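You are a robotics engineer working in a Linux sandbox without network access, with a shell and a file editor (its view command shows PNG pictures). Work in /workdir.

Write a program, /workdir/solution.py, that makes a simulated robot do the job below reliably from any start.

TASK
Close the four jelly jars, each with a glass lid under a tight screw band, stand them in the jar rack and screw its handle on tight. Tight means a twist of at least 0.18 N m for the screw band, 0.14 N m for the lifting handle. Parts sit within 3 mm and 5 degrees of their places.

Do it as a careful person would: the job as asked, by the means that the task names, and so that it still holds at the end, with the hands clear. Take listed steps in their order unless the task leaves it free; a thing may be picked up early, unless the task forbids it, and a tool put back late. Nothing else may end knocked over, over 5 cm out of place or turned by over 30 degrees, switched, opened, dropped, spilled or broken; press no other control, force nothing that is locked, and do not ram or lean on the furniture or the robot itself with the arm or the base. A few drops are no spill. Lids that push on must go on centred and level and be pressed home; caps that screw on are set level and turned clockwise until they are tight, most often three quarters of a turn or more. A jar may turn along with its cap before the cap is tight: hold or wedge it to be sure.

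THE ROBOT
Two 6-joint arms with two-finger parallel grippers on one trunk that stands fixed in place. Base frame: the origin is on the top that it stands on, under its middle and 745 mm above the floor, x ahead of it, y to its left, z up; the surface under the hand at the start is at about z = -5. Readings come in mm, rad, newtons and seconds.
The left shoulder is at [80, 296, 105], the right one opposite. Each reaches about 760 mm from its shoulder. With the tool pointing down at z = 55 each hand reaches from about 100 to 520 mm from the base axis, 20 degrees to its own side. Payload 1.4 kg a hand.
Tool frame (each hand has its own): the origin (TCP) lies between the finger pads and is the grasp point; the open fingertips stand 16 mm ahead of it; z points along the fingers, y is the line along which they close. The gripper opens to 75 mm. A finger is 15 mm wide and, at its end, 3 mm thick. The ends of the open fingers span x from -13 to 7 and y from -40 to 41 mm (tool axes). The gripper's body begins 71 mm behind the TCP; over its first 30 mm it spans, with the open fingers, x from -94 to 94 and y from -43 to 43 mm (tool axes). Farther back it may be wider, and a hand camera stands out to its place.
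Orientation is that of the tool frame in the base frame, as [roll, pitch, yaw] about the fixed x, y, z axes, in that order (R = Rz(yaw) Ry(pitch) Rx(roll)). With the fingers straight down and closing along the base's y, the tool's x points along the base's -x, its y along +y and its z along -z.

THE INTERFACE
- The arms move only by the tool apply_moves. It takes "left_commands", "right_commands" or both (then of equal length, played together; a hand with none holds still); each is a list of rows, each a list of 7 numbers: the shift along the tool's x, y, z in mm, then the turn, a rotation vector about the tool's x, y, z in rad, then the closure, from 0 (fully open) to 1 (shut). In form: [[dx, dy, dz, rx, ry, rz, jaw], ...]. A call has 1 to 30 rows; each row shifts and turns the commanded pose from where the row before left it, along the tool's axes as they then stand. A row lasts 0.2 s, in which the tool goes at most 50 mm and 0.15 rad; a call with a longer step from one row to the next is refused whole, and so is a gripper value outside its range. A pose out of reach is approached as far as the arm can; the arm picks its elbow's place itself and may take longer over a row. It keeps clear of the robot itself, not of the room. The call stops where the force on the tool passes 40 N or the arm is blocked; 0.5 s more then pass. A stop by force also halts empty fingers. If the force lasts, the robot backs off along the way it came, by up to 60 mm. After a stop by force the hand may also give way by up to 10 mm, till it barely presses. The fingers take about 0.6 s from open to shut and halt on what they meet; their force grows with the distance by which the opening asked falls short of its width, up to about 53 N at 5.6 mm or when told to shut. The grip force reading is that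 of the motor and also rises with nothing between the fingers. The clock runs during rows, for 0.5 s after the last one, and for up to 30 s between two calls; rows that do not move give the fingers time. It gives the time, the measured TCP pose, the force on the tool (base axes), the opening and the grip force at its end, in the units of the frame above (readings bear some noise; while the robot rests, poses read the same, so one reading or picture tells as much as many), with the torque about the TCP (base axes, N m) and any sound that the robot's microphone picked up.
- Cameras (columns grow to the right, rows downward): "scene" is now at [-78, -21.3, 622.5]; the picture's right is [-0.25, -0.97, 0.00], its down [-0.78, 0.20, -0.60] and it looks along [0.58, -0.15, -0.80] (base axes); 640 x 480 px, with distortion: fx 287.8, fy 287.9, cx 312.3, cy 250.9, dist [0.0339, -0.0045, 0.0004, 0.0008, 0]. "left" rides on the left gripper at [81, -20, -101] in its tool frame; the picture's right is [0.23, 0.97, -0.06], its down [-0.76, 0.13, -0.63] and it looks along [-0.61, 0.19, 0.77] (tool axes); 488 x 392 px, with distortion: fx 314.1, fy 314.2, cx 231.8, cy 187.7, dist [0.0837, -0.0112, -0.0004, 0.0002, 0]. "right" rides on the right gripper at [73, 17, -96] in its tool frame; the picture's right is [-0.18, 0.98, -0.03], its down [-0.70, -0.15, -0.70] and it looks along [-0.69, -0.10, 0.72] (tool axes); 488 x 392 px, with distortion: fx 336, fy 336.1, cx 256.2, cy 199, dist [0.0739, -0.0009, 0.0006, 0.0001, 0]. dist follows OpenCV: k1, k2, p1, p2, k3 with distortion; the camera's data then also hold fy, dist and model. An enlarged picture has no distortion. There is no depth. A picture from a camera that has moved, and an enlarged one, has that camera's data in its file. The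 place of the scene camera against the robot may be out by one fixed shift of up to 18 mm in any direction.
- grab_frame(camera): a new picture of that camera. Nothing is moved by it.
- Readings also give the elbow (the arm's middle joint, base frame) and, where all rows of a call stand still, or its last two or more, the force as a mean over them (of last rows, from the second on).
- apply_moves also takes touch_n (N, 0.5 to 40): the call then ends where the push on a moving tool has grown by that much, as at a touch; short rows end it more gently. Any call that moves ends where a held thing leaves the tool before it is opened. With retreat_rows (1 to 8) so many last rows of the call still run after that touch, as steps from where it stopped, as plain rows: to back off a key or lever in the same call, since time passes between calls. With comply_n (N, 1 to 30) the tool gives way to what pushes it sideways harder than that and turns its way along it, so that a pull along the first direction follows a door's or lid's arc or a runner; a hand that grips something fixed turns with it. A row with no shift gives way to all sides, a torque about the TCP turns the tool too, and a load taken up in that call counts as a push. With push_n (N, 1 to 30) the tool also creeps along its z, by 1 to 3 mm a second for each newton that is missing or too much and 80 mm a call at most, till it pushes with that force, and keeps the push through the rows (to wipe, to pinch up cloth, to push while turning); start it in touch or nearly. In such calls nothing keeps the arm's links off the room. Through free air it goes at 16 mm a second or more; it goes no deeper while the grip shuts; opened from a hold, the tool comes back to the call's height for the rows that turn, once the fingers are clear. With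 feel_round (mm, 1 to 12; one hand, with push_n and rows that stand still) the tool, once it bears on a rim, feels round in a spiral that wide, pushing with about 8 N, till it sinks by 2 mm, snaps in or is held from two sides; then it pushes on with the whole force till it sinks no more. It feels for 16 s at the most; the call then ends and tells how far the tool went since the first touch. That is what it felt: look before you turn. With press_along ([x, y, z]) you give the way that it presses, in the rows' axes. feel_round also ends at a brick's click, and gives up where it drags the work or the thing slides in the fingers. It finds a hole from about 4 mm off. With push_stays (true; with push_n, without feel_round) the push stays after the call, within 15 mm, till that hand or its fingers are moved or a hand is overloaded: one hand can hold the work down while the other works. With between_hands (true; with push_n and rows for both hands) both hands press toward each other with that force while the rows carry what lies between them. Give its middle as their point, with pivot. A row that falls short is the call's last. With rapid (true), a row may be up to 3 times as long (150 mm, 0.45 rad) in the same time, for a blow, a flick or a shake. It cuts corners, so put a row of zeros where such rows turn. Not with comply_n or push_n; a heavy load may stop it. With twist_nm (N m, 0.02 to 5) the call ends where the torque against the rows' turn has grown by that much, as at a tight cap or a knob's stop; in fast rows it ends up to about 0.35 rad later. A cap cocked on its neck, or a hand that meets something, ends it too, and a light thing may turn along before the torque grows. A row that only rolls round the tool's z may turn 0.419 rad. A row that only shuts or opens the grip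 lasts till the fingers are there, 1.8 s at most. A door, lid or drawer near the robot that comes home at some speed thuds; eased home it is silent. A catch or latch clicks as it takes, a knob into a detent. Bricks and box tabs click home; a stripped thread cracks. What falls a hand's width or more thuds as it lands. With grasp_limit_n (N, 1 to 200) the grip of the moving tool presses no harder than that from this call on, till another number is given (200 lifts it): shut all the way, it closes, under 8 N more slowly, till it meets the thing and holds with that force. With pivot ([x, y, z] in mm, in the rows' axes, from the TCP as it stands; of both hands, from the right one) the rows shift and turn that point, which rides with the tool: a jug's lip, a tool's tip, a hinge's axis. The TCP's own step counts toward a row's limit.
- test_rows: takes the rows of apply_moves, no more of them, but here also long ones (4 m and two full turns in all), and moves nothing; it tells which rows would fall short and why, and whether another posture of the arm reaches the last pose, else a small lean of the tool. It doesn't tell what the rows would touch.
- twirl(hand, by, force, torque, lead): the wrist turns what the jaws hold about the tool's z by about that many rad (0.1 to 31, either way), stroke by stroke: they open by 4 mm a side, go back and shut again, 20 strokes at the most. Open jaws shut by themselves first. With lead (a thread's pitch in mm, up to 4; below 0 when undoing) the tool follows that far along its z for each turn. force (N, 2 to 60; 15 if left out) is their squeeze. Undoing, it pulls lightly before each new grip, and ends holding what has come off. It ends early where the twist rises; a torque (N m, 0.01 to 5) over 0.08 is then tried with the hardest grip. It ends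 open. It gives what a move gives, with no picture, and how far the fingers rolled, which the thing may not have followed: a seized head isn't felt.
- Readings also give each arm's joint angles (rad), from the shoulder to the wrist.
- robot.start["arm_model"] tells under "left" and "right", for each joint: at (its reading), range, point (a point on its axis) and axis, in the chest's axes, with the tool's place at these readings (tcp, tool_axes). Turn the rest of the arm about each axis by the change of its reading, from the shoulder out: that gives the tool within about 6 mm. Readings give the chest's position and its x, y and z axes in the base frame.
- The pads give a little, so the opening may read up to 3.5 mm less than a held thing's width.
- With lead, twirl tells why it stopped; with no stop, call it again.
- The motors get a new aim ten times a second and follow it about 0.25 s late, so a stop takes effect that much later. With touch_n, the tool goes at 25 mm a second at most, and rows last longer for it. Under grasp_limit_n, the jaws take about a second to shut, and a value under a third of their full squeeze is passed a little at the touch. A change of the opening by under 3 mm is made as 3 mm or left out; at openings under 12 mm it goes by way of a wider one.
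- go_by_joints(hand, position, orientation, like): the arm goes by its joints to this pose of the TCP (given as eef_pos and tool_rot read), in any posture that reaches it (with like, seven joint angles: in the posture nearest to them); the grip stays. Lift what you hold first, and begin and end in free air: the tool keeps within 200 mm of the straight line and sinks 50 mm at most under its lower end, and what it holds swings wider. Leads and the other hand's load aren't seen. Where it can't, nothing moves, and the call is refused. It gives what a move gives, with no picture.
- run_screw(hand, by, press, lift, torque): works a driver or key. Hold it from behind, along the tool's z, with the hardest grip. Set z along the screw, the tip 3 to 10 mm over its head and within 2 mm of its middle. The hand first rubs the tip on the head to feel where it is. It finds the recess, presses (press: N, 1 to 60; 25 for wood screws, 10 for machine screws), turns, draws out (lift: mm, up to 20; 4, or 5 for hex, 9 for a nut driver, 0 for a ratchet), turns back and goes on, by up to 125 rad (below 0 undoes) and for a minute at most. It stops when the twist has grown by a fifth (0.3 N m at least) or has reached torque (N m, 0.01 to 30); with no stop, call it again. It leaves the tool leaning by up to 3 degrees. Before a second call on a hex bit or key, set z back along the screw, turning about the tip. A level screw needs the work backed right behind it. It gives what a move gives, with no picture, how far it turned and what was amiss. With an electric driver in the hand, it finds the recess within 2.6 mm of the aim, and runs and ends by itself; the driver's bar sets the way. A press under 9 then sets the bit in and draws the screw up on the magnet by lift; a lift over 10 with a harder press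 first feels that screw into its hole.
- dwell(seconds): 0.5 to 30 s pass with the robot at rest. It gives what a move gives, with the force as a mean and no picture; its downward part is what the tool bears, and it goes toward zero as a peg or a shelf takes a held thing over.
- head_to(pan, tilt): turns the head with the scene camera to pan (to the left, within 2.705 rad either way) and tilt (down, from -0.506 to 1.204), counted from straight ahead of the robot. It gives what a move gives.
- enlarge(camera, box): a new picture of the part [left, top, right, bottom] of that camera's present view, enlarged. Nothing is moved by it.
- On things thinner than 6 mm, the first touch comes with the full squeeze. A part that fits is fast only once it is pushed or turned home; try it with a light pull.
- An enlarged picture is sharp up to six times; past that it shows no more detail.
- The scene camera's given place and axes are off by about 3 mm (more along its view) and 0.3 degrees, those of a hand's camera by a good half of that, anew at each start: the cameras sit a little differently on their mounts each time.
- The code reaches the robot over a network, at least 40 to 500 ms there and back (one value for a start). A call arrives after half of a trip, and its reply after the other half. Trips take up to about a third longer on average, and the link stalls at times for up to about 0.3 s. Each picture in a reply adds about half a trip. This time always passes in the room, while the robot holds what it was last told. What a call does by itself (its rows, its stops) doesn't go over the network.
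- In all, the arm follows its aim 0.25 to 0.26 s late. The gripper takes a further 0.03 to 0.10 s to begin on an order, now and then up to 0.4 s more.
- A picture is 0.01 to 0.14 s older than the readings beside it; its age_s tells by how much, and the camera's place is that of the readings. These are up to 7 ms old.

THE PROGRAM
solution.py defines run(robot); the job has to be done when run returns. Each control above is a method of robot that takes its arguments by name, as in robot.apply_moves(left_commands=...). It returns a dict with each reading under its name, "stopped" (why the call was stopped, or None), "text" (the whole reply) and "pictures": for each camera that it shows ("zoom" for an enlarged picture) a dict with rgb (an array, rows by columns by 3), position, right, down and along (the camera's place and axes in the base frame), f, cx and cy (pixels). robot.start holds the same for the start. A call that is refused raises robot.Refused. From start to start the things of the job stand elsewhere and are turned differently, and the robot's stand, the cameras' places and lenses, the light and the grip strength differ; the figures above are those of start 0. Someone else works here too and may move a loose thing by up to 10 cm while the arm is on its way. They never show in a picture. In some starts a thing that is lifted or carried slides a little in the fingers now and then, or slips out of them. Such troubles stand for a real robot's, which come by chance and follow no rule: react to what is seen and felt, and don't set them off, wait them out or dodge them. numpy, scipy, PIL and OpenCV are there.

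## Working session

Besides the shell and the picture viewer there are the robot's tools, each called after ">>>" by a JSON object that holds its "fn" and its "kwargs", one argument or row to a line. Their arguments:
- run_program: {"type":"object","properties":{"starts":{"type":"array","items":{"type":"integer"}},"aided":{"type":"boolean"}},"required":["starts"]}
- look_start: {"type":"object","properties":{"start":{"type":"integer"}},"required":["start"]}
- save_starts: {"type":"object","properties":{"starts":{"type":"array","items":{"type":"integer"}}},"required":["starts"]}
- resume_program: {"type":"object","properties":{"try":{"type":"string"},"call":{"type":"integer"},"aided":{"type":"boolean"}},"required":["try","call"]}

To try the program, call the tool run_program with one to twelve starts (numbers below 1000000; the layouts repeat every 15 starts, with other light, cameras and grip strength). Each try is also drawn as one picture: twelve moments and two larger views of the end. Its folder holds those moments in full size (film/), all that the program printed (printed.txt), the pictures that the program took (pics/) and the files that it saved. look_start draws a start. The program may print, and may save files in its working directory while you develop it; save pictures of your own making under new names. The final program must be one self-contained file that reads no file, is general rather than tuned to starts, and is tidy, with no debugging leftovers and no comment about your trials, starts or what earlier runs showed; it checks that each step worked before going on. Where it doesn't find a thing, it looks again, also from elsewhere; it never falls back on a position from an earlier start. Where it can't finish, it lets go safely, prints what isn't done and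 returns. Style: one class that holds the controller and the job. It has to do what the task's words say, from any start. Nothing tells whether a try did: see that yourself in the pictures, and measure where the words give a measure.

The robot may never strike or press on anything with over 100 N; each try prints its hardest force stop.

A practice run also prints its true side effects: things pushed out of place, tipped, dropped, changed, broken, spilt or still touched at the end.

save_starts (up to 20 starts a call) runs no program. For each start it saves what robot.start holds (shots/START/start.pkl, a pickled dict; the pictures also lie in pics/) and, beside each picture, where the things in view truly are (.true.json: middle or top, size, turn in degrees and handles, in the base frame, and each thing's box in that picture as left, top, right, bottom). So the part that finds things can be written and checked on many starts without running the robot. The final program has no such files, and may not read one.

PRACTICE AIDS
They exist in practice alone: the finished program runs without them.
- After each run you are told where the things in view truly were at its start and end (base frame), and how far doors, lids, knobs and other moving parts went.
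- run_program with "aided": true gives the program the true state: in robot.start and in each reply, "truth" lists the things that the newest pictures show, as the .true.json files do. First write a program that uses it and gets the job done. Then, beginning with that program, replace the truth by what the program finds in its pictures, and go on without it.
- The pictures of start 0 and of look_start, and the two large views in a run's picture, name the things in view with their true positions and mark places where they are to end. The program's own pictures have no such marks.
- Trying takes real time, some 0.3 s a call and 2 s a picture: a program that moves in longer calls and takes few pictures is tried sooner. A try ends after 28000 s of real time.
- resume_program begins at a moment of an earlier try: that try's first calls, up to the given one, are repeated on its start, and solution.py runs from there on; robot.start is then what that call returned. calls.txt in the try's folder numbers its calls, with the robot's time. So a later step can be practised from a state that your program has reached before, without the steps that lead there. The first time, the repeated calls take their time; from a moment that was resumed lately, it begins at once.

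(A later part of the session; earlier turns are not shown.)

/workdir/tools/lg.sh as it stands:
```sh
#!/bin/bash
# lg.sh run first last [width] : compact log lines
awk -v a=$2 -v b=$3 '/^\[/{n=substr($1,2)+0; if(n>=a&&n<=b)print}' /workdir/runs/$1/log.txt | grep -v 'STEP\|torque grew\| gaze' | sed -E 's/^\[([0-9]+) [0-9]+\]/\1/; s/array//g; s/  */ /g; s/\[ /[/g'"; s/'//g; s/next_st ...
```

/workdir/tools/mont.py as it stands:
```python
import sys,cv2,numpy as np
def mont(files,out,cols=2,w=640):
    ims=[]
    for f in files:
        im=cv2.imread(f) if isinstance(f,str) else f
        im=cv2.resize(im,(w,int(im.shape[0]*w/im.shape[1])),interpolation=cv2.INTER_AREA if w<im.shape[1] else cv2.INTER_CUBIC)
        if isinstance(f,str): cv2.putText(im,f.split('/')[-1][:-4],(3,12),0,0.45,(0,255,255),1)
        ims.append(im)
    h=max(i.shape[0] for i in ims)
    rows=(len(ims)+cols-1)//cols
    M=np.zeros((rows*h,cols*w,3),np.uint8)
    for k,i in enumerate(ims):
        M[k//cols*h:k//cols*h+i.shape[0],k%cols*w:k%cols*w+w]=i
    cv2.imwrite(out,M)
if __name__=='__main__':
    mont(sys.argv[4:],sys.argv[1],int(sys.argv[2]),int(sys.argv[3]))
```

```bash
cd /workdir && cat dev/45_fit.py dev/30_cam.py
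```

```text
    # ---------------------------------------------------------------- measuring things

    @staticmethod
    def edges(thing):
        """A thing's model; that of a jar includes what is on it."""
        if thing.kind != "jar" or thing.stage == OPEN:
            return EDGES[thing.kind]
        top = "lid" if thing.stage == LIDDED else "band"
        parts = [(body + (0, 0, thing.height - SIZES[top][1]), mix) for body, mix in EDGES[top]]
        return [(np.vstack([EDGES["jar"][0][0], parts[0][0]]), None), *parts]

    def hull(self, thing):
        return np.vstack([body for body, _ in self.edges(thing)])

    def outlines(self, view, visible, edges, pose):
        """Visible points on a model's outlines: in its own frame, their outward normals, and their colour mixes."""
        points, normals, mixes = [], [], []
        for body, mix in edges:
            pixels = self.project(view, moved(pose, body))
            corners = cv2.convexHull(pixels.astype(np.float32), returnPoints=False)[:, 0]
            corners = np.append(corners, corners[0])
            sides = np.diff(pixels[corners], axis=0)
            run = np.concatenate([[0], np.cumsum(norm(sides, axis=1))])
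            stations = np.linspace(0, run[-1], 72, endpoint=False)
            points.append(np.transpose([np.interp(stations, run, column) for column in body[corners].T]))
            normals.append(sides[np.searchsorted(run, stations, "right") - 1, ::-1] * (1, -1))
            mixes.append(np.tile(mix or (0, 0, 0), (len(stations), 1)))
        points, normals, mixes = np.vstack(points), np.vstack(normals), np.vstack(mixes)
        shown = self.seen_share(view, visible, visible, self.project(view, moved(pose, points))[:, None])[1] > 0
        return points[shown], normals[shown] / norm(normals[shown], axis=1, keepdims=True), mixes[shown]

    def edge_strength(self, image, pixels, across, mixes):
        """How much the colour changes at pixels (points x trials x 2), over the step across of each point."""
        change = self.sample(image, pixels - across[:, None]) - self.sample(image, pixels + across[:, None])
        light = change.mean(-1, keepdims=True)
        plain = norm(change - 0.65 * light, axis=-1)
        return np.where(mixes.any(1)[:, None], np.maximum((change * mixes[:, None]).sum(-1), 0) / 2, plain)

    def fit(self, view, edges, guess, spreads, reach, visible):
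        """Fit a model's edges to a view.  The guess may be off by reach across the view; spreads are its likely
        errors along and about its own axes.  Returns the pose and the share of the edges that were found."""
        per_mm = view.focal[0] / max(moved(inv(view.pose) @ guess, edges[0][0])[:, Z].mean(), 30)
        points, normals, mixes = self.outlines(view, visible, edges, guess)
        if len(points) < 25:
            return guess, 0.0
        trials = np.mgrid[-reach:reach + 1, -reach:reach + 1].reshape(2, -1).T
        pixels = self.project(view, moved(guess, points))
        strength = self.edge_strength(self.log_colours(view, 0.5 * per_mm), pixels[:, None] + trials * per_mm,
                                      normals * 0.7 * per_mm, mixes)
        targets = pixels + trials[np.argmax((strength / (strength + 0.08)).mean(0))] * per_mm
        image, values, sharp = self.log_colours(view, max(0.1 * per_mm, 0.7)), np.zeros(6), slice(None)

        def pose_at(values):
            return guess @ small_move(values * spreads * np.repeat([1, DEG], 3))

        def misses(values):
            return ((self.project(view, moved(pose_at(values), points)) - targets) * normals).sum(1)[sharp] / per_mm

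        for window in (2.5, 1.8, 1.2, 0.8, 0.6, 0.6):
            values = least_squares(lambda v: np.append(np.tanh(misses(v) / (0.6 * window)) * 1.5 * window + 0.1 * misses(v), v), values).x
            points, normals, mixes = self.outlines(view, visible, edges, pose_at(values))
            if len(points) < 25:
                return guess, 0.0
            offsets, rows = np.linspace(-2, 2, 41) * window, np.arange(len(points))
            pixels = self.project(view, moved(pose_at(values), points))
            strength = self.edge_strength(image, pixels[:, None] + normals[:, None] * offsets[:, None] * per_mm,
                                          normals * max(0.2 * per_mm, 1), mixes)
            peaks = (strength[:, 1:-1] >= strength[:, :-2]) & (strength[:, 1:-1] >= strength[:, 2:])
            best = 1 + np.argmax(peaks * (np.sqrt(strength) * np.exp(-0.5 * (offsets / window) ** 2))[:, 1:-1], axis=1)
            sharp = (strength[rows, best] > 0.035) & peaks[rows, best - 1]
            found = offsets[best] + 0.1 * window * self.peak_offset(*(strength[rows, best + k] for k in (-1, 0, 1)))
            targets = pixels + normals * found[:, None] * per_mm
        return pose_at(values), np.mean(sharp & (np.abs(found) < max(0.45, 1 / per_mm)))

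    def clear_sight(self, view, point, target=None):
        """A mask that is 0 where the robot, its load or a thing hides the surroundings of a point."""
        visible = view.visible.copy()
        placed = [(thing, thing.pose) for thing in self.known()
                  if apart(self.middle(thing), origin(view.pose)) < apart(point, origin(view.pose))]
        placed += [(arm.load, self.tool(arm) @ arm.load_pose) for arm in self.arms if arm.load]
        for thing, pose in placed:
            if thing is not target and pose[Z, 3] + thing.height > point[Z]:
                for body, _ in self.edges(thing):
                    self.blank(view, visible, moved(pose, body), 1.5)
        return visible

    def measure(self, arm, thing, guess, reach=12):
        """Pose of a thing that rests near the guess, from an enlarged picture, and how well its model fits."""
        middle = origin(guess @ shift(z=thing.height / 2))
        view = self.look(arm, middle, np.hypot(thing.radius, thing.height / 2) + reach)
        stand = levelled(guess @ shift_to(self.edges(thing)[0][0].mean(0)), middle[Z])
        edges = [(moved(inv(stand) @ guess, body), mix) for body, mix in self.edges(thing)]
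        visible = self.clear_sight(view, middle, thing)
        has_heading = thing.kind == "handle" or abs(guess[Z, Z]) < 0.9
        fits = [self.fit(view, edges, stand @ turn(Z, spin * DEG), (8, 8, 3, 0.4, 0.4, 10 * has_heading), reach, visible)
                for spin in ((0, -14, 14, 173, 187)[:3 if guess[Z, Z] > 0.9 else 5] if has_heading else (0,))]
        pose, score = max(fits, key=lambda fit: fit[1])
        pose = pose @ inv(stand) @ guess
        if thing.kind == "jar":
            mouth = self.project(view, moved(pose, rims((4, 78), (9, 78))))
            jelly, seen = self.seen_share(view, self.colours(view)["red"], visible, mouth)
            if seen > 0.5 and thing.stage > OPEN and pose[Z, Z] > 0.9 and jelly > 0.7:
                score = 0.0
        return pose, score

    # ---------------------------------------------------------------- cameras

    @staticmethod
    def lens(picture):
        """A picture with its camera's data; the camera's pose is as the robot gives it."""
        axes = Rotation.from_matrix(np.transpose([picture["right"], picture["down"], picture["along"]]))
        given = pose_of(axes, picture["position"])
        return SimpleNamespace(
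            rgb=picture["rgb"], size=np.array(picture["rgb"].shape[1::-1]), given=given, pose=given,
            focal=np.array([picture["f"], picture.get("fy", picture["f"])]),
            centre=np.array([picture["cx"], picture["cy"]]),
            distortion=np.array(picture.get("dist", np.zeros(5)), float))

    @staticmethod
    def project(view, points):
        local = (points - origin(view.pose)) @ view.pose[:3, :3]
        x, y = np.moveaxis(local[..., :2] / np.maximum(local[..., 2:], 1), -1, 0)
        k1, k2, p1, p2, _ = view.distortion
        r2 = np.minimum(x * x + y * y, 2.5)
        scale = 1 + k1 * r2 + k2 * r2 * r2 + np.clip(2 * (p1 * y + p2 * x), -0.1, 0.1)
        return view.centre + view.focal * np.stack([x * scale + p2 * r2, y * scale + p1 * r2], -1)

    @staticmethod
    def unproject(view, pixels, height):
        """Where the rays through pixels meet the level plane at that height."""
        flat = ((np.asarray(pixels, float) - view.centre) / view.focal).reshape(-1, 1, 2)
        flat = cv2.undistortPoints(flat, np.eye(3), view.distortion)[:, 0]
        rays = np.insert(flat, 2, 1, axis=1) @ view.pose[:3, :3].T
        return origin(view.pose) + rays * (height - view.pose[Z, 3]) / np.minimum(rays[:, 2:], -1e-3)

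    @staticmethod
    def sample(image, pixels):
        pixels = np.clip(pixels, -9, 9999).astype(np.float32)
        return cv2.remap(image, pixels, None, cv2.INTER_LINEAR, borderMode=cv2.BORDER_REPLICATE)

    def place_camera(self, view, arm):
        """Set a view's true world pose from the one given for it, and note what the robot hides in it."""
        if arm:
            view.pose = self.tool(arm, view.given @ inv(arm.given_mount)) @ arm.mount
        else:
            view.pose = shift(z=self.scene_lift) @ view.given
        view.arm = arm
        view.visible = self.unhidden(view)
        return view

    def look(self, arm=None, point=None, radius=None):
        """A picture from a hand's camera or else the head's, enlarged to a ball round a point if one is given."""
        name = arm.name if arm else "scene"
        whole = self.lenses[name]
        if arm:
            whole.given = self.read_pose(name) @ arm.given_mount
        if point is not None:
            pixels = self.project(self.place_camera(whole, arm), point + radius * BALL)
            half = np.clip((np.ptp(pixels, axis=0) / whole.size).max(), 1 / 6, 1) * whole.size / 2
            middle = np.clip((pixels.min(0) + pixels.max(0)) / 2, half, whole.size - half)
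            if half[0] < 0.46 * whole.size[0]:
                box = [int(value) for value in (*(middle - half), *(middle + half))]
                return self.place_camera(self.lens(self.robot.enlarge(camera=name, box=box)["pictures"]["zoom"]), arm)
        view = self.lens(self.robot.grab_frame(camera=name)["pictures"][name])
        whole.given = view.given
        return self.place_camera(view, arm)

    def turn_head(self, pan):
        self.reading = self.robot.head_to(pan=float(pan), tilt=0.95)
        return self.look()

    @staticmethod
    def log_colours(view, blur=0.7):
        return np.log(cv2.GaussianBlur(view.rgb.astype(np.float32), (0, 0), blur) + 8)

    # ---------------------------------------------------------------- the rack as a calibration target

    def plate_holes(self, view, centre):
        """Places of round dark spots, on the level plane through a point near the rack."""
        steps = np.arange(-170, 170, 0.5)
        plane = np.dstack([*np.meshgrid(steps, steps), np.zeros((len(steps),) * 2)]) + centre
        image = np.log(self.sample(view.rgb.mean(2, dtype=np.float32), self.project(view, plane)) + 8)
        ticks = np.arange(-11, 12) * 0.5
        hole = np.clip(np.hypot(*np.meshgrid(ticks, ticks)) - 2.5, 0, 1).astype(np.float32)
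        match = np.pad(cv2.matchTemplate(image, hole, cv2.TM_CCOEFF_NORMED), 11)
        depth = np.pad(cv2.matchTemplate(image, hole, cv2.TM_CCOEFF), 11) / (hole.var() * hole.size)
        i, j = np.nonzero((match == cv2.dilate(match, np.ones((11, 11)))) & (match > 0.72) & (depth > 0.2))
        fine = [self.peak_offset(match[i, j - 1], match[i, j], match[i, j + 1]),
                self.peak_offset(match[i - 1, j], match[i, j], match[i + 1, j])]
        return plane[i, j, :2] + 0.5 * np.transpose(fine)

    @staticmethod
    def peak_offset(before, peak, after):
        return 0.5 * (before - after) / np.minimum(before + after - 2 * peak, -1e-6)

    @staticmethod
    def lattice(spots):
        """The largest set of spots on one square grid, and their whole-number places on it."""
        tree = cKDTree(spots)
        pairs = tree.query_pairs(1.2 * HOLE_PITCH, output_type="ndarray")
        best = (spots[:0], spots[:0])
        if len(pairs) < 12:
            return best
        sides = spots[pairs[:, 0]] - spots[pairs[:, 1]]
        angle = np.angle(np.exp(4j * np.arctan2(sides[:, Y], sides[:, X])).sum()) / 4
        padded = np.insert(spots, 2, 1, axis=1)
        for seed in np.argsort(-tree.query_ball_point(spots, 2.3 * HOLE_PITCH, return_length=True))[:4]:
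            grid = (spots - spots[seed]) @ turn(Z, angle)[:2, :2] / np.median(norm(sides, axis=1))
            for reach in (2.3, 3.5, 5, 7, 10, 15, 15):
                good = (np.abs(grid - grid.round()).max(1) < (0.25 if reach < 10 else 0.12))
                good &= norm(grid, axis=1) < reach
                if good.sum() < 5:
                    break
                warp = cv2.findHomography(spots[good], grid[good].round())[0] if good.sum() > 14 else None
                if warp is None:
                    grid = padded @ np.linalg.lstsq(padded[good], grid[good].round(), rcond=None)[0]
                else:
                    grid = cv2.perspectiveTransform(spots[None], warp)[0]
            if good.sum() > len(best[0]):
                best = (spots[good], grid[good].round())
        return best

    def see_rack(self, view, guess, close=False):
        """World pose of the middle of the rack's plate, turned as near the guess as may be, or None.
        If the guess is likely to be close, a few holes that agree with it will do."""
        spots, grid = self.lattice(self.plate_holes(view, origin(guess)))
        warp = cv2.findHomography(grid, spots)[0] if len(spots) >= (12 if close else 25) else None
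        if warp is None:
            return None
        greenness = self.log_colours(view) @ np.float32([-0.6, 1, -0.4])
        middles = np.array(list(itertools.product(range(-8, 9), repeat=2)))
        rims = []
        for radius in (PLATE_RADIUS - 4, PLATE_RADIUS + 5):
            rim = cv2.perspectiveTransform(circle(radius / HOLE_PITCH, count=60)[:, :2] + middles[:, None], warp)
            rims.append(self.sample(greenness, self.project(view, np.insert(rim, 2, guess[Z, 3], axis=2))))
        squares = ((grid - middles[:, None]) ** 2).sum(-1)
        scores = np.clip((rims[1] - rims[0]) / 0.1, 0, 1).sum(1) - 3 * ((squares > 53) | (squares < 1)).sum(1)
        expected = moved(inv(guess), np.insert(spots, 2, guess[Z, 3], axis=1))
        agreement = np.abs(np.sqrt(squares) * HOLE_PITCH - norm(expected, axis=1)).max(1) < 0.45 * HOLE_PITCH
        scores += 12 * (close & agreement)
        second, first = np.argsort(scores)[-2:]
        if scores[first] < max(8, scores[second] + 3):
            return None
        holes = np.insert((grid - middles[first]) * HOLE_PITCH, 2, 0, axis=1)
        rays = moved(inv(view.pose), np.insert(spots, 2, guess[Z, 3], axis=1))
        rays = rays[:, :2] / rays[:, 2:]
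        _, rotation, position = cv2.solvePnP(holes, rays, np.eye(3), None, flags=cv2.SOLVEPNP_IPPE)
        for _ in range(2):
            misses = norm(cv2.projectPoints(holes, rotation, position, np.eye(3), None)[0][:, 0] - rays, axis=1)
            good = misses <= 2.5 * np.median(misses)
            rotation, position = cv2.solvePnPRefineLM(holes[good], rays[good], np.eye(3), None, rotation, position)
        poses = view.pose @ pose_of(Rotation.from_rotvec(rotation.ravel()), position.ravel()) @ turn(Z, round_angles(4))
        pose = poses[np.argmax(poses[:, :3, X] @ guess[:3, X])]
        return pose if pose[Z, Z] > 0.95 else None

    def viewpoints(self, arm, point, distances, gap):
        """Joint angles from which a hand's camera sees a point ahead of its fingers, and how good each is."""
        count = 30000
        slope, spin = self.random.uniform(0, 1.05, count), self.random.uniform(-np.pi, np.pi, (2, count))
        distance, gaze_angle = self.random.uniform(*distances, count), self.random.uniform(22, 36, count) * DEG
        gaze = shift_to(point) @ turn(Z, spin[0]) @ turn(Y, slope) @ DOWN @ turn(Z, spin[1]) @ shift(z=-distance)
        poses = gaze @ inv(shift_to(origin(arm.mount)) @ turn(Y, -gaze_angle))
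        joints = self.solve(arm, poses)
        fit = (self.joint_room(arm, joints) > 0.08) & (np.abs(joints[:, 4] - np.pi / 2) < 0.55)
        chosen = np.flatnonzero(fit & (poses[:, Z, Z] < -0.6))[:500]
        gaps = self.clearance(arm, joints[chosen], grazing=False)
        chosen = chosen[gaps > np.clip(gaps.max(initial=0) - 10, 20, gap)]
        return joints[chosen], np.cos(slope[chosen]) * distances[0] / distance[chosen]

    def calibrate(self, arm):
        """Find an arm's joint offsets, its base and its camera's mount from views of the rack."""
        tried, sightings, plausible = [], [], True
        while plausible and len(sightings) < 7 and len(tried) < 14:
            joints, merit = self.viewpoints(arm, origin(self.rack), (220, 520), 30 if sightings else 60)
            if not len(joints):
                break
            if tried:
                merit = merit * norm((joints[:, None] - tried) * (1, 1, 1, 1, 2, 1), axis=2).min(1)
            tried.append(joints[np.argmax(merit)])
            self.travel(arm, tried[-1], margin=35 if sightings else 60)
            view = self.look(arm, origin(self.rack), 125 if sightings else 175)
            seen = self.see_rack(view, self.rack)
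            if seen is not None:
                self.colours(view)
                sightings.append((view.given @ inv(arm.given_mount), inv(view.pose) @ seen))
                misses = self.fit_arm(arm, sightings)
                plausible = misses.max() < 30 and apart(self.base(arm), origin(arm.given_foot)) < 45
                if len(sightings) > 3 and misses.max() > 8:
                    del sightings[np.argmax(misses)]
                    self.fit_arm(arm, sightings)
        if not plausible:
            arm.offsets, arm.foot, arm.mount = np.zeros(6), arm.given_foot, arm.given_mount
        self.park(arm)
        arm.calibrated = not self.follow_rack() and plausible and len(sightings) > 3
        if not arm.calibrated:
            raise RuntimeError(f"the {arm.name} camera doesn't find the rack in its place")

    def fit_arm(self, arm, sightings):
        """Fit an arm's errors to sightings of the rack; returns how badly each agrees."""
        read_poses, racks = map(np.array, zip(*sightings))
        spreads = np.concatenate([np.array([0.5, 0.8, 0.8, 4, 4, 4]) * DEG, [15, 15, 12], [DEG, DEG, 0],
                                  [1.5] * 3, [0.2 * DEG] * 3])

        def misses(values):
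            errors = values * spreads
            arm.offsets = errors[:6]
            arm.foot, arm.mount = arm.given_foot @ small_move(errors[6:12]), arm.given_mount @ small_move(errors[12:])
            miss = inv(self.rack) @ self.tool(arm, read_poses) @ arm.mount @ racks
            return np.hstack([origin(miss) / 0.5, rotation_vector(miss) / (0.1 * DEG)])

        fitted = least_squares(lambda values: np.append(misses(values), values), np.zeros(len(spreads)),
                               loss="soft_l1", f_scale=3)
        return norm(misses(fitted.x), axis=1)
```

```bash
cd /workdir && cat dev/40_find.py dev/debug.py dev/x_run.py
```

```text
    # ---------------------------------------------------------------- finding things

    @staticmethod
    def middle(thing):
        return origin(thing.pose @ shift(z=thing.height / 2))

    @staticmethod
    def upright(thing):
        return thing.pose[Z, Z] > 0.9

    @staticmethod
    def on_rack(thing):
        return thing.stage >= (THREADED if thing.kind == "handle" else RACKED)

    def known(self, kind=None):
        """The things, of one kind or all, that are neither lost nor in a hand."""
        return [thing for thing in self.things if kind in (None, thing.kind) and not thing.lost
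                and not any(thing is arm.load for arm in self.arms)]

    def missing(self):
        return [thing for thing in self.things if thing.lost]

    def blank(self, view, mask, points, margin=0.0):
        """Strike the outline of a convex body out of a mask."""
        depths = moved(inv(view.pose), points)[:, Z]
        if (depths > 10).sum() > 2:
            pixels = np.clip(self.project(view, points[depths > 10]), -9000, 9000)
            outline = cv2.convexHull(pixels.round().astype(np.int32))
            cv2.fillConvexPoly(mask, outline, 0)
            cv2.polylines(mask, [outline], True, 0, 1 + int(2 * margin * view.focal[0] / max(depths.mean(), 80)))

    def hand_outline(self, view, arm, tool):
        """A mask that is 0 where a hand at that pose is in the way."""
        mask = np.ones(view.rgb.shape[:2], np.float32)
        for side in (-1, 1):
            finger = [(x, side * (arm.width / 2 + y), z) for xs, ys, z in FINGER_SECTIONS for x in xs for y in ys]
            self.blank(view, mask, moved(tool, finger))
        self.blank(view, mask, moved(tool, list(itertools.product((-95, 10), (-62, 62), (-100, -58)))))
        return mask

    def unhidden(self, view):
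        """A mask that is 0 where the robot is in the way."""
        mask = np.minimum(*(self.hand_outline(view, arm, self.tool(arm)) for arm in self.arms))
        for x, y, radius, top in self.fixtures():
            self.blank(view, mask, rims((radius, 0), (radius, top)) + (x, y, 0))
        for arm in self.arms:
            centres, radii, _ = self.spheres(arm, self.joints(arm), load=(None, None))
            self.blank(view, mask, np.vstack([self.base(arm) + (15, 0, 0) + 42 * BALL, centres[-1] + 46 * BALL]))
            for centre, radius in zip(centres, radii):
                if radius >= 20 and norm(centre - origin(view.pose)) > 170:
                    self.blank(view, mask, centre + 1.15 * radius * BALL)
        return mask

    def colours(self, view):
        """Masks of the table and of grey, pale, gold and red things, judged against the table's green."""
        logs = self.log_colours(view)
        name = view.arm.name if view.arm else "scene"
        if name not in self.table_colours:
            greenness = logs[..., 1] - np.maximum(logs[..., 0], logs @ np.float32([0.5, 0, 0.5]))
            self.table_colours[name] = np.median(logs[greenness > np.percentile(greenness, 80)], axis=0)
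        logs = logs - self.table_colours[name]
        red, blue, light = logs[..., 0] - logs[..., 1], logs[..., 2] - logs[..., 1], logs.mean(2)
        glare = (view.rgb[..., 1] > 248) & (light < 0.25)
        tinted = (0.6 * red + 0.4 * blue > 0.085) & ~glare
        masks = {"table": ~tinted & (np.abs(red - blue) < 0.3) & (light > (-1.2 if view.arm else -0.55)),
                 "grey": tinted & (red < 0.48) & (blue > -0.08),
                 "red": red > np.clip(0.5 - 0.4 * blue, 0.5, 0.72)}
        masks["gold"] = (blue < -0.2) & (red - blue > 0.42) & ~masks["red"]
        masks["pale"] = masks["grey"] & (light > -0.5)
        return {key: mask.astype(np.float32) for key, mask in masks.items()}

    def seen_share(self, view, mask, visible, pixels):
        """For each set of pixels, the share of its visible ones that lie on the mask, and the share visible."""
        inside = ((pixels >= 0) & (pixels <= view.size - 1)).all(-1)
        columns, rows = np.moveaxis(np.clip(pixels.round(), 0, view.size - 1).astype(int), -1, 0)
        weights = visible[rows, columns] * inside
        return (mask[rows, columns] * weights).sum(-1) / np.maximum(weights.sum(-1), 1), weights.mean(-1)

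    def table_map(self, views, colour):
        """For each cell of the table, the share of views that show that colour there; NaN if none shows the cell."""
        shares, counts = np.sum([self.seen_share(view, self.colours(view)[colour], view.visible,
                                                 self.project(view, CELLS[:, :, None])) for view in views], 0)
        return np.where(counts > 0, shares / np.maximum(counts, 1), np.nan)

    @staticmethod
    def disc(radius):
        ticks = np.arange(-int(radius / CELL), int(radius / CELL) + 1) * CELL
        return (np.hypot(*np.meshgrid(ticks, ticks)) <= radius).astype(np.uint8)

    def gaze_at_rack(self, guess):
        self.turn_head(np.arctan2(guess[Y, 3], guess[X, 3] + 80) / 2)
        return self.see_rack(self.look(None, origin(guess), 150), guess)

    def find_rack(self, views, heading=0.0):
        """World pose of the rack's plate as the head's camera sees it, or None."""
        grey, table = (np.nan_to_num(self.table_map(views, colour), nan=0.4) for colour in ("grey", "table"))
        inner, outer = self.disc(100).astype(float), self.disc(140) - np.pad(self.disc(120), int(20 / CELL)) * 1.0
        score = cv2.filter2D(grey, -1, inner / inner.sum()) * cv2.filter2D(table, -1, outer / outer.sum())
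        for _ in range(3):
            place = CELLS[np.unravel_index(np.argmax(score), score.shape)] + (0, 0, PLATE_TOP)
            seen = self.gaze_at_rack(shift_to(place) @ turn(Z, heading))
            if seen is not None:
                return seen
            score[apart(CELLS, place) < 100] = 0
        return None

    def follow_rack(self):
        """See whether the rack has been moved, and if so note its new place and that of all that is on it."""
        seen = self.gaze_at_rack(self.rack)
        if seen is None:
            seen = self.find_rack([self.turn_head(pan) for pan in HEAD_PANS], rotation_vector(self.rack)[Z])
        if seen is None:
            return False
        change, rim = levelled(seen, PLATE_TOP) @ inv(self.rack), moved(self.rack, circle(PLATE_RADIUS))
        if apart(moved(change, rim), rim).max() < 5:
            return False
        self.rack = change @ self.rack
        for thing in filter(self.on_rack, self.things):
            thing.pose, thing.lost = change @ thing.pose, False
        return True

    def map_table(self, views):
        """Note where the table is seen, and fence off whatever is large and not the table."""
        table = self.table_map(views, "table")
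        foreign = (table < 0.22) & (apart(CELLS, origin(self.rack)) > 135)
        large = cv2.morphologyEx(foreign.astype(np.uint8), cv2.MORPH_OPEN, self.disc(65))
        large = cv2.morphologyEx(cv2.dilate(large, self.disc(60)) & foreign, cv2.MORPH_OPEN, self.disc(40))
        large = cv2.dilate(large, self.disc(20)) & foreign
        reach = np.minimum(*(apart(CELLS, self.base(arm)) for arm in self.arms))
        self.searchable = (cv2.erode(large, self.disc(CELL)) == 0) & (CELLS[..., X] > -60) & (reach < 720)
        closed = cv2.morphologyEx((table >= 0.4).astype(np.uint8), cv2.MORPH_CLOSE, self.disc(70))
        self.on_table = cv2.erode(closed & ~large, self.disc(60)) > 0
        large[(CELLS[..., X] < 150) | (reach < 260)] = 0
        edge = large > cv2.erode(large, self.disc(CELL))
        edge[::8, ::8] |= large[::8, ::8] > 0
        posts = CELLS[edge & (reach < 820)]
        posts = posts[np.unique(posts[:, :2] // 40, axis=0, return_index=True)[1], :2]
        self.clutter = np.column_stack([posts, np.tile((30, CLUTTER_HEIGHT), (len(posts), 1))])

    def likely_poses(self, view, masks, visible, thing):
        """A few poses, the best first, at which a patch of the thing's colour and outline stands out."""
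        colour, least = HUES[thing.kind] if thing.stage < BANDED else ("gold", 0.1)
        image = 0.3 * masks[colour] + 0.7 * (1 - masks["table"])
        bodies = [body[::9] for body, _ in self.edges(thing)]
        solid, depths = (bodies[:1], [0.9, 0.75]) if thing.kind == "band" else (bodies, [0.85, 0.3, 0.65])
        cores = [body.mean(0) + np.resize(depths, (len(body), 1)) * (body - body.mean(0)) for body in solid]
        outward = circle(1, count=16)[:, :2]
        places = CELLS[self.searchable & (apart(CELLS, origin(self.rack)) > PLATE_RADIUS)]
        probes = self.project(view, places[:, None] + (0, 0, thing.height / 2) + BALL * thing.radius * 0.7)
        coloured, seen = self.seen_share(view, masks[colour], visible, probes)
        thirds = [(x * CELL / 3, y * CELL / 3, 0) for x in (-1, 0, 1) for y in (-1, 0, 1)]
        places = (places[coloured * seen > min(least / 2, 0.2)][:400, None] + thirds).reshape(-1, 3)
        found = []
        may_lie = thing.pose is not None and thing.stage not in (LIDDED, BANDED)
        for rest in RESTS[thing.kind][:None if may_lie else 1] * (len(places) > 0):
            poses = shift_to(places)[:, None] @ turn(Z, round_angles(1 if abs(rest[Z, Z]) > 0.9 else 20)) @ rest
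            poses = poses.reshape(-1, 4, 4)
            pixels = self.project(view, moved(poses, np.vstack(cores)))
            within, seen = self.seen_share(view, image, visible, pixels)
            coloured, _ = self.seen_share(view, masks[colour], visible, pixels[:, :len(cores[0])])
            good = (within > 0.55) & (seen > 0.6) & (coloured > least)
            poses, within, seen = poses[good], within[good], seen[good]
            pixels = self.project(view, moved(poses, np.vstack(bodies)))
            margins = 7 * view.focal[0] / moved(inv(view.pose), origin(poses))[:, Z]
            pixels = np.take_along_axis(pixels, np.argmax(pixels @ outward.T, axis=1)[..., None], axis=1)
            around, seen_around = self.seen_share(view, image, visible, pixels + margins[:, None, None] * outward)
            scores = within - around - 0.3 * (2 - seen - seen_around)
            for _ in range(3):
                if scores.max(initial=0) > 0.5:
                    found.append((scores.max(), poses[np.argmax(scores)]))
                    scores[apart(origin(poses), origin(found[-1][1])) < thing.radius] = 0
        return [pose for _, pose in sorted(found, key=lambda item: -item[0])[:4]]

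    def identify(self, view, masks, visible, thing):
        """Look for a lost thing in a view.  Loose parts that a jar turns out to have shed count as lost."""
        if self.on_rack(thing) and not view.arm:
            thing.lost = self.measure(None, thing, thing.pose)[1] < GOOD_FIT
        loose = thing.kind == "jar" and thing.stage < TIGHT
        stages = [OPEN] if thing.kind == "handle" else range(thing.stage, -1, -1) if loose else [thing.stage]
        for stage in stages if thing.lost else []:
            trial = SimpleNamespace(**vars(thing))
            self.set_stage(trial, stage)
            for guess in self.likely_poses(view, masks, visible, trial):
                pose, score = self.measure(view.arm, trial, guess)
                if score > GOOD_FIT:
                    self.things += [self.new_thing(kind) for kind in COVERS[stage:thing.stage] if loose]
                    self.clutter = self.clutter[apart(self.clutter, origin(pose)) > 75]
                    self.set_stage(thing, stage)
                    thing.pose, thing.lost = pose, False
                    return

    def take_stock(self, view):
        """Note which things a fresh view shows to be gone, and find in it those that are lost.
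        Returns whether all that it shows is still where it was."""
        masks, visible = self.colours(view), view.visible.copy()

        def gone(points):
            bare, seen = self.seen_share(view, masks["table"], view.visible, self.project(view, points))
            steep = view.pose[Z, 3] > 0.45 * apart(points.mean(0), origin(view.pose))
            return bool(steep and seen > 0.6 and bare > 0.5)

        before = [(thing, origin(thing.pose)) for thing in self.known() if not self.on_rack(thing)]
        for thing, _ in before:
            thing.lost = gone(moved(thing.pose, self.thing_spheres(thing)[:, :3] * (1.15, 1.15, 1)))
        self.blank(view, visible, moved(self.rack, rims((PLATE_RADIUS, 0), (PLATE_RADIUS, 12))), 3)
        for thing in self.known():
            self.blank(view, visible, moved(thing.pose, self.hull(thing)), 3)
        absent = set()
        for thing in self.missing():
            if (thing.kind, thing.stage) not in absent:
                self.identify(view, masks, visible, thing)
            if thing.lost:
                absent.add((thing.kind, thing.stage))
            else:
                self.blank(view, visible, moved(thing.pose, self.hull(thing)), 3)
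        rack_stays = not any(map(gone, moved(self.rack, circle(PLATE_RADIUS - 20)).reshape(6, -1, 3)))
        return rack_stays and not any(thing.lost or apart(origin(thing.pose), place) > 20 for thing, place in before)

    def search(self):
        """Look for the lost things: with the head, then with the hands wherever the head sees no bare table."""
        views = []
        for pan in HEAD_PANS:
            if not self.missing():
                return
            for arm in self.arms:
                self.park(arm)
            views.append(self.turn_head(pan))
            self.take_stock(views[-1])
        reaches = np.array([apart(CELLS, self.base(arm)) for arm in self.arms])
        table = self.table_map(views, "table")
        doubt = self.searchable * (CELLS[..., X] > 0) * ~(table > 0.3) * np.where(self.on_table, 1.0, 0.3)
        for _ in range(20):
            for x, y, radius, _ in self.obstacles():
                doubt[apart(CELLS, (x, y)) < radius + CELL] = 0
            room = cv2.filter2D(doubt, -1, self.disc(35) / self.disc(35).sum())
            if not self.missing() or room.max() < 0.1:
                break
            cell = np.unravel_index(np.argmax(room), room.shape)
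            doubt[apart(CELLS, CELLS[cell]) < 50] = 0
            arm = self.arms[np.argmin(reaches[:, cell[0], cell[1]])]
            joints, merit = self.viewpoints(arm, CELLS[cell], (250, 480), 25)
            if len(joints):
                self.park(self.other(arm))
                self.travel(arm, joints[np.argmax(merit)])
                view = self.look(arm)
                self.take_stock(view)
                bare = (self.table_map([view], "table") > 0.3).astype(np.uint8)
                doubt[cv2.erode(bare, self.disc(CELL)) > 0] = 0
        if self.missing():
            raise RuntimeError(f"a {self.missing()[0].kind} is nowhere to be seen")

    def survey(self):
        """Fold the arms out of the way, find the rack and the loose things, and map the table."""
        early_views = [self.turn_head(pan) for pan in HEAD_PANS[1:]]
        for arm in self.arms:
            start = self.joints(arm)
            raised = np.append(start[0], PARKED[1:])
            self.follow(arm, [np.linspace(start, raised, 41), np.linspace(raised, PARKED, 41)], 0.88)
        for aside in (0, 0.25, -0.25):
            views = [self.turn_head(pan + aside) for pan in HEAD_PANS]
            seen = self.find_rack(views)
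            if seen is not None:
                break
        else:
            raise RuntimeError("the rack is nowhere to be seen")
        self.scene_lift = PLATE_TOP - seen[Z, 3]
        self.rack = levelled(seen, PLATE_TOP)
        for view in views + early_views:
            view.pose = shift(z=self.scene_lift) @ view.given
        self.map_table(views + early_views)
        for pan in HEAD_PANS:
            if self.missing():
                self.take_stock(self.turn_head(pan))



import pickle, time, traceback, copy, sys
np.set_printoptions(precision=1, suppress=True, linewidth=220)
class Spy:
    def __init__(s, robot):
        s.r = robot; s.start = robot.start; s.Refused = robot.Refused; s.n = 0; s.t = robot.start.get('t', 0); s.truth = robot.start.get('truth', [])
        s.out = open('log.txt', 'w'); s.t0 = time.time(); s.most = 6
    def say(s, *a):
        print(f'[{s.n} {s.t:.0f}]', *a, file=s.out, flush=True)
    def __getattr__(s, name):
        def f(**k):
            r = getattr(s.r, name)(**k); s.n += 1; s.t = r.get('t', s.t)
            if r.get('pictures'): s.truth = r.get('truth', [])
            x = [l for l in r['text'].split('\n') if any(w in l.lower() for w in ('sound', 'stopp', 'short', 'reach', 'thud', 'crack', 'click', 'left the', 'heard'))]
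            if x: s.say('!!', x)
            return r
        return f
class Debug(JarJob):
    def __init__(s, robot, resume=None):
        s.spy = Spy(robot); s.say = s.spy.say; s.views = []; s.moves = []; s.marks = {}
        if resume: s.robot = s.spy; s.reading = robot.start; s.random = np.random.default_rng(0); s.spy.n = resume[1]; s.resume(*resume)
        else: super().__init__(s.spy)
    def where(s):
        return '/'.join(f.name for f in traceback.extract_stack()[:-2] if hasattr(JarJob, f.name) and f.name not in ('look', 'send', 'play', 'follow', 'attempt', 'work'))
    def look(s, arm=None, point=None, radius=None):
        v = super().look(arm, point, radius)
        d = {k: x for k, x in vars(v).items() if k not in ('rgb', 'arm', 'visible')}
        s.views.append(copy.deepcopy(dict(d, n=s.spy.n, name=arm.name if arm else 'scene', where=s.where(), point=point, truth=s.spy.truth,
                        state=s.state())))
        return v
    def state(s):
        d = {k: v for k, v in vars(s).items() if k not in ('spy', 'say', 'views', 'moves', 'marks', 'robot', 'reading', 'lenses', 'random')}
        d['reading'] = {k: v for k, v in s.reading.items() if k not in ('pictures', 'text', 'truth', 'arm_model')}
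        return d
    def send(s, arm, steps, **k):
        c = arm.command; r = super().send(arm, steps, **k); R = s.reading; h = arm.name
        s.moves.append(dict(n=s.spy.n, t=R['t'], h=h, cmd=c, got=s.read_pose(h), qc=s.joints(arm, c), q=s.joints(arm), F=R[h + '_contact_force'], T=R[h + '_wrist_torque'], w=arm.width, where=s.where(), rows=len(steps)))
        return r
    def fit_arm(s, arm, sg):
        m = super().fit_arm(arm, sg)
        if len(sg) > 6: s.say('cal', arm.name, arm.offsets / DEG, s.base(arm) - origin(arm.given_foot), rotation_vector(arm.foot) / DEG, origin(arm.mount) - origin(arm.given_mount), m)
        return m
    def take_stock(s, view):
        a = [t.lost for t in s.things]; r = super().take_stock(view)
        ch = [f"{t.kind}{s.middle(t)}{'LOST' * t.lost}" for t, l in zip(s.things, a) if t.lost != l]
        if ch or not r: s.say('stock', r, *ch)
        return r
    def note(s, e):
        print(f'[{s.spy.n}]', str(e)[:60]); s.say('SETBACK', e, [f.name for f in traceback.extract_tb(e.__traceback__)][1:]); s.spy.setbacks = vars(s.spy).get('setbacks', 0) + 1
        if s.spy.setbacks > s.spy.most: raise KeyError('enough')
    def follow_rack(s):
        b = origin(s.rack); r = super().follow_rack()
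        if r: s.say('RACK MOVED', b, origin(s.rack))
        return r
    def gaze_at_rack(s, g):
        r = super().gaze_at_rack(g); s.say(' gaze', None if r is None else (origin(r), rotation_vector(r) / DEG)); return r
    def sight_rack(s, arm, near):
        try: c = super().sight_rack(arm, near)
        except RuntimeError as e:
            if 'rack isn' not in str(e) or not vars(s.spy).get('lenient'): raise
            s.say(' sight FAILED'); return shift()
        p = s.rack @ shift(z=127); s.say(' sight', origin(c @ s.rack) - origin(s.rack), 'stud', origin(c @ p) - origin(p), rotation_vector(c) / DEG); return c
    def let_go(s, arm, thing):
        super().let_go(arm, thing)
        if thing.stage == RACKED: s.measure(arm, thing, thing.pose)
    def near(s, p, r=45):
        return ' '.join(f"{t['name'].split()[-1]}{[int(x) for x in t['centre']]}y{t['yaw']:.0f}t{t['tilt']}" for t in s.spy.truth if apart(t['centre'], p) < r)
    def fit(s, view, edges, guess, spreads, reach, visible):
        p, sc = super().fit(view, edges, guess, spreads, reach, visible); d = inv(guess) @ p; w = s.where().split('/')
        if sc <= max([f['score'] for f in s.views[-1].get('fits', [])], default=-1) + .03: return p, sc
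        s.views[-1].setdefault('fits', []).append(dict(edges=[(b.astype(np.float16), m) for b, m in edges], guess=guess, spreads=spreads, reach=reach, visible=np.packbits(visible > 0), pose=p, score=sc))
        s.say(' fit', [x for x in w if x not in ('fit', 'measure', 'see_load', 'check_load')][-1], origin(p), 'd', origin(d), rotation_vector(d) / DEG, f'{sc:.2f}', s.near(origin(p)))
        return p, sc
    def plan_carry(s, *a, **k):
        t = time.process_time(); p = super().plan_carry(*a, **k)
        s.say('plan', s.where().replace('next_step/', '').replace('/plan_carry', ''), p and (p.arm.name, p.thing.kind, origin(p.thing.pose).round(), origin(p.goal).round(), 'tilt', round(np.arccos(-p.grip[Z, Z]) / DEG), 'cost', round(float(p.cost), 1)), f'{time.process_time() - t:.1f}s')
        return p
    def ft(s, arm): return f"F{np.array(s.reading[arm.name + '_contact_force'])} T{s.reading[arm.name + '_wrist_torque']} w{arm.width}"
    def press(s, arm, *a, **k):
        b = s.tool(arm) @ arm.load_pose; p = super().press(arm, *a, **k); s.say(' press', k, origin(b), '->', origin(p), s.ft(arm), s.reading['stopped']); return p
    def grasp(s, arm, *a, **k):
        try: super().grasp(arm, *a, **k)
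        finally: s.say(' grasp', arm.name, s.ft(arm))
    def stroke(s, arm, axis, angle, *a, **k):
        b = inv(axis) @ s.tool(arm); r = super().stroke(arm, axis, angle, *a, **k); went = angle / 2 - rotation_vector(turn(Z, angle / 2) @ inv(axis) @ s.tool(arm) @ inv(b))[Z]
        if angle > 0: s.say(' stroke', round(angle / DEG), round(went / DEG), r, origin(s.tool(arm)), s.ft(arm), 'Tax %.2f' % (axis[:3, 2] @ s.reading[arm.name + '_wrist_torque']))
        return r
    def next_step(s):
        s.say('STEP'); s.marks[s.spy.n] = copy.deepcopy(s.state()); return super().next_step()
    def resume(s, path, n):
        L = pickle.load(open(path, 'rb')); st = L['marks'][n]; st.pop('reading'); vars(s).update(st)
        s.lenses = {k: SimpleNamespace(**x, rgb=np.zeros((*x['size'][::-1], 3), np.uint8)) for k, x in L['lenses'].items()}
    def save(s):
        pickle.dump(dict(views=s.views, moves=s.moves, marks=s.marks, state=s.state(), lenses={k: {a: b for a, b in vars(v).items() if a not in ('rgb', 'arm', 'visible')} for k, v in s.lenses.items()}), open('log.pkl', 'wb'))
def probe(j):
    h=j.known('handle')[0]; j.turn_head(np.arctan2(h.pose[Y,3],h.pose[X,3]+80)/2)
    for t in j.known(): j.measure(None,t,t.pose)
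    arm,grip,_=j.plan_stroke(h); j.take_hold(arm,h,grip); out=[]
    def yaws(): j.look(arm); return [t['yaw'] for t in j.spy.truth if t['name'] in('lifting handle','jar rack')]
    a=yaws()
    for k in range(9):
        JarJob.stroke(j,arm,h.pose,DEG*(k>0),0,1); j.send(arm,np.zeros((2,6))); out.append(round(float(j.reading[arm.name+'_wrist_torque'][2]),2))
        if abs(out[-1]-out[0])>.25: break
    j.say('PROBE',a,yaws(),out); j.let_go(arm,h); j.park(arm)
def run(robot):
    j=Debug(robot); j.spy.most=9
    try:
        j.work()
        if not j.undone(): probe(j)
    except Exception as e: print('ERR',e); j.say(traceback.format_exc())
    finally: j.save(); print([t.stage for t in j.things if t.kind in('jar','handle')], round(time.time()-j.spy.t0))
```

```bash
cd /workdir/tools && python fits.py 024_start61:296,308 024_start47:262,275 024_start53:487,498 && cp ../tmp/m.png ../tmp/m_a.png; ./lg.sh 024_start61 270 320 230; echo; ./lg.sh 024_start47 240 285 230; cat fits.py mv.py off.py
```

```text
272 press {} [230.5 -136.6 96.3] -> [227.9 -137.9 78.6] F[0. -0.8 5.2] T[0.21, -0.29, 0.04] w50.0 None
276 fit locate [226.8 -139.9 48.4] d [-1.6 -4.6 0.2] [1.2 -0.1 -0. ] 0.72 jar[219, -140, 37]y161t0 lid[219, -139, 79]y134t0 band[219, -140, 85]y20t0
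281 fit locate [228.7 -140.5 49. ] d [2. 0.7 0.5] [-0.1 0.3 0. ] 0.84 jar[219, -140, 37]y161t0 lid[219, -139, 79]y134t0 band[219, -140, 85]y20t0
288 grasp right F[1.4 2. 0.2] T[-0.04, 0.04, -0.03] w51.0
290 stroke 238 238 False [232.3 -139.2 87.8] F[2.7 -0.8 4.5] T[-0.02, 0.05, 0.07] w51.0 Tax 0.07
293 grasp right F[0.5 1.5 0.4] T[-0.03, 0.01, 0.01] w51.0
296 fit screw_band [225.7 -171. 96.3] d [5.6 1.1 0.2] [0.1 0. 0. ] 0.88 jar[218, -140, 58]y64t39 lid[217, -168, 90]y34t39 band[216, -170, 94]y124t39
301 grasp left F[-0.1 1.1 0.5] T[-0.09, -0.04, -0.02] w56.0
304 stroke 246 245 False [224.6 -167.5 91.6] F[1.5 -4. -1.5] T[-0.09, 0.17, 0.18] w51.0 Tax 0.03
308 fit regrip_band [256.9 -171.1 106.8] d [-7.5 6.9 2.1] [-0.1 -0.6 0. ] 0.30 
312 grasp right F[4.8 0.6 3.5] T[0.08, -0.09, -0.07] w75.0
315 SETBACK the right hand missed a jar [close_jar, screw_band, regrip_band, grasp, grasp]
316 SETBACK there is no free way for the left arm [recover, clear_hands, park, travel]
317 SETBACK there is no free way for the left arm [recover, clear_hands, park, travel]
318 SETBACK there is no free way for the left arm [recover, clear_hands, park, travel]
319 SETBACK there is no free way for the left arm [recover, clear_hands, park, travel]
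320 SETBACK there is no free way for the left arm [recover, clear_hands, park, travel]

242 fit locate [283.1 482.2 50.5] d [-1.4 0. 1.4] [0.4 0.1 -0. ] 0.82 jar[288, 495, 31]y-114t0 lid[288, 495, 74]y-24t0 band[288, 495, 80]y161t0
247 fit locate [284.2 482.4 50.3] d [1.1 0.3 -0.3] [-0.1 0.6 0. ] 0.90 jar[288, 495, 31]y-114t0 lid[288, 495, 74]y-24t0 band[288, 495, 80]y161t0
254 grasp left F[0.4 0.1 1.7] T[-0.04, -0.02, 0.04] w50.6
256 stroke 234 233 False [281.8 484.8 88.9] F[0.9 1.5 2.6] T[0.01, -0.04, 0.05] w50.6 Tax 0.05
259 grasp left F[-1.3 -0.5 1.2] T[-0.05, 0.09, -0.02] w50.2
262 fit screw_band [279.3 255.7 136.3] d [-5.6 0.2 0.7] [0.4 0.1 -0. ] 0.89 jar[293, 254, 85]y157t23 lid[283, 268, 124]y-118t23 band[283, 269, 128]y-108t23
268 grasp right F[1.9 2.9 -0.2] T[-0.16, 0.12, -0.07] w55.1
271 stroke 242 241 False [281.7 257.6 136.6] F[4.7 2.1 -0.5] T[0.16, 0.45, 0.01] w50.0 Tax 0.12
275 fit regrip_band [287.9 250. 141.6] d [-1.5 -2. -1. ] [0.3 0.4 -0. ] 0.34 jar[297, 257, 69]y171t62 lid[276, 289, 88]y-164t62 band[277, 289, 90]y-63t62
279 grasp left F[0.5 -0.5 0.5] T[-0.01, -0.02, -0.01] w74.7
282 SETBACK the left hand missed a jar [close_jar, screw_band, regrip_band, grasp, grasp]
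"""fits.py run call[,call..] : draw the best logged fit of those pictures"""
from off import *
def drawfit(L,v,f=None,size=420):
    j,w=restore(L,v); f=f or max(v['fits'],key=lambda f:f['score']); im=bgr(w); vis=np.unpackbits(f['visible'])[:im.shape[0]*im.shape[1]].reshape(im.shape[:2]).astype(np.float32)
    im[vis==0]=im[vis==0]*.6+np.array((70,0,0)); E=[(b.astype(float),m) for b,m in f['edges']]
    try: dots(j,w,im,moved(f['pose'],j.outlines(w,vis,E,f['pose'])[0]),(0,255,255),2)
    except Exception as e: print(e)
    im=cv2.resize(im,(size,int(size*.8)),interpolation=cv2.INTER_AREA); cv2.putText(im,f"{L['dir'][-9:]} {v['n']} {f['score']:.2f}",(3,14),0,.5,(255,0,255),1); return im
def sheet(ims,cols=3):
    while len(ims)%cols: ims.append(ims[0]*0)
    cv2.imwrite('/workdir/tmp/m.png',np.vstack([np.hstack(ims[i:i+cols]) for i in range(0,len(ims),cols)]))
if __name__=='__main__':
    ims=[]
    for a in sys.argv[1:]:
        d,ns=a.split(':'); L=loadrun(d)
        for v in L['views']:
            if str(v['n']) in ns.split(','): ims.append(drawfit(L,v) if 'fits' in v else cv2.resize(cv2.imread(v['file']),(420,336),interpolation=cv2.INTER_AREA))
    sheet(ims,min(3,len(ims)))
"""mv.py run first last : readings of moves"""
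from off import *
L=loadrun(sys.argv[1]); j,_=restore(L,L['views'][-1]); np.set_printoptions(precision=1)
for m in L['moves']:
    if int(sys.argv[2])<=m['n']<=int(sys.argv[3]):
        a=j.arms[m['h']=='right']; T=j.links(a,m['q'])[-1]; print(m['n'],m['h'][0],m['where'][-24:],origin(T),'lag',origin(m['got'])-origin(m['cmd']),(m['q']-m['qc'])[3:]/DEG,'F',m['F'],'T',m['T'],m['w'],'z',T[:3,2].round(2).tolist())
"""offline helpers: load the dev program as module M"""
import sys,glob,pickle,json,types,cv2,time,copy,os
import numpy as np
sys.path.insert(0,'/workdir/tools')
from mont import mont
src=''.join(open(f).read() for f in sorted(glob.glob('/workdir/dev/[0-9]*.py')))
open('/workdir/tmp/main_all.py','w').write(src)
exec(compile(src,'/workdir/tmp/main_all.py','exec'))
np.set_printoptions(precision=2,suppress=True,linewidth=220)
if os.path.exists('/workdir/tmp/m.png'): os.remove('/workdir/tmp/m.png')
def fromshot(s):
    st=pickle.load(open(f'/workdir/shots/{s}/start.pkl','rb'))
    return JarJob(SimpleNamespace(start=st))
def rundir(d): return sorted(glob.glob(f'/workdir/runs/{d}'))[-1]
def loadrun(d):
    d=rundir(d); L=pickle.load(open(d+'/log.pkl','rb')); L['dir']=d
    fs=sorted([f for f in glob.glob(d+'/pics/*.png')],key=lambda f:int(f.split('/')[-1].split('_')[0]))
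    for v,f in zip(L['views'],fs[len(fs)-len(L['views']):]): v['file']=f
    return L
def restore(L,v):
    """job + view as they were at logged view v"""
    j=JarJob.__new__(JarJob); vars(j).update(copy.deepcopy(v['state'])); j.random=np.random.default_rng(0)
    vars(j).setdefault('table_colours',{})
    for a in j.arms:
        if not hasattr(a,'foot'): a.given_foot=shift(60.,-300.*a.side,105.); a.foot=shift_to(a.base_shift)@a.given_foot
    for t in j.things: vars(t).setdefault('stage',0)
    w=SimpleNamespace(**{k:v[k] for k in ('size','given','pose','focal','centre','distortion')})
    w.rgb=cv2.imread(v['file'])[:,:,::-1].copy()
    w.arm={a.name:a for a in j.arms}.get(v['name'])
    if not hasattr(j,'scene_lift'): j.scene_lift=j.scene_shift[2]
    j.lenses={k:SimpleNamespace(**x,rgb=np.zeros((*x['size'][::-1],3),np.uint8)) for k,x in L['lenses'].items()}
    w.visible=j.unhidden(w)
    return j,w
def bgr(v): return np.ascontiguousarray(v.rgb[:,:,::-1])
def dots(j,v,im,P,c=(0,255,255),r=1):
    for u in j.project(v,np.asarray(P,float).reshape(-1,3)): cv2.circle(im,tuple(int(round(a)) for a in np.clip(u,-999,9999)),r,c,-1)
def kindof(t): return t['name'].split()[-1]
```

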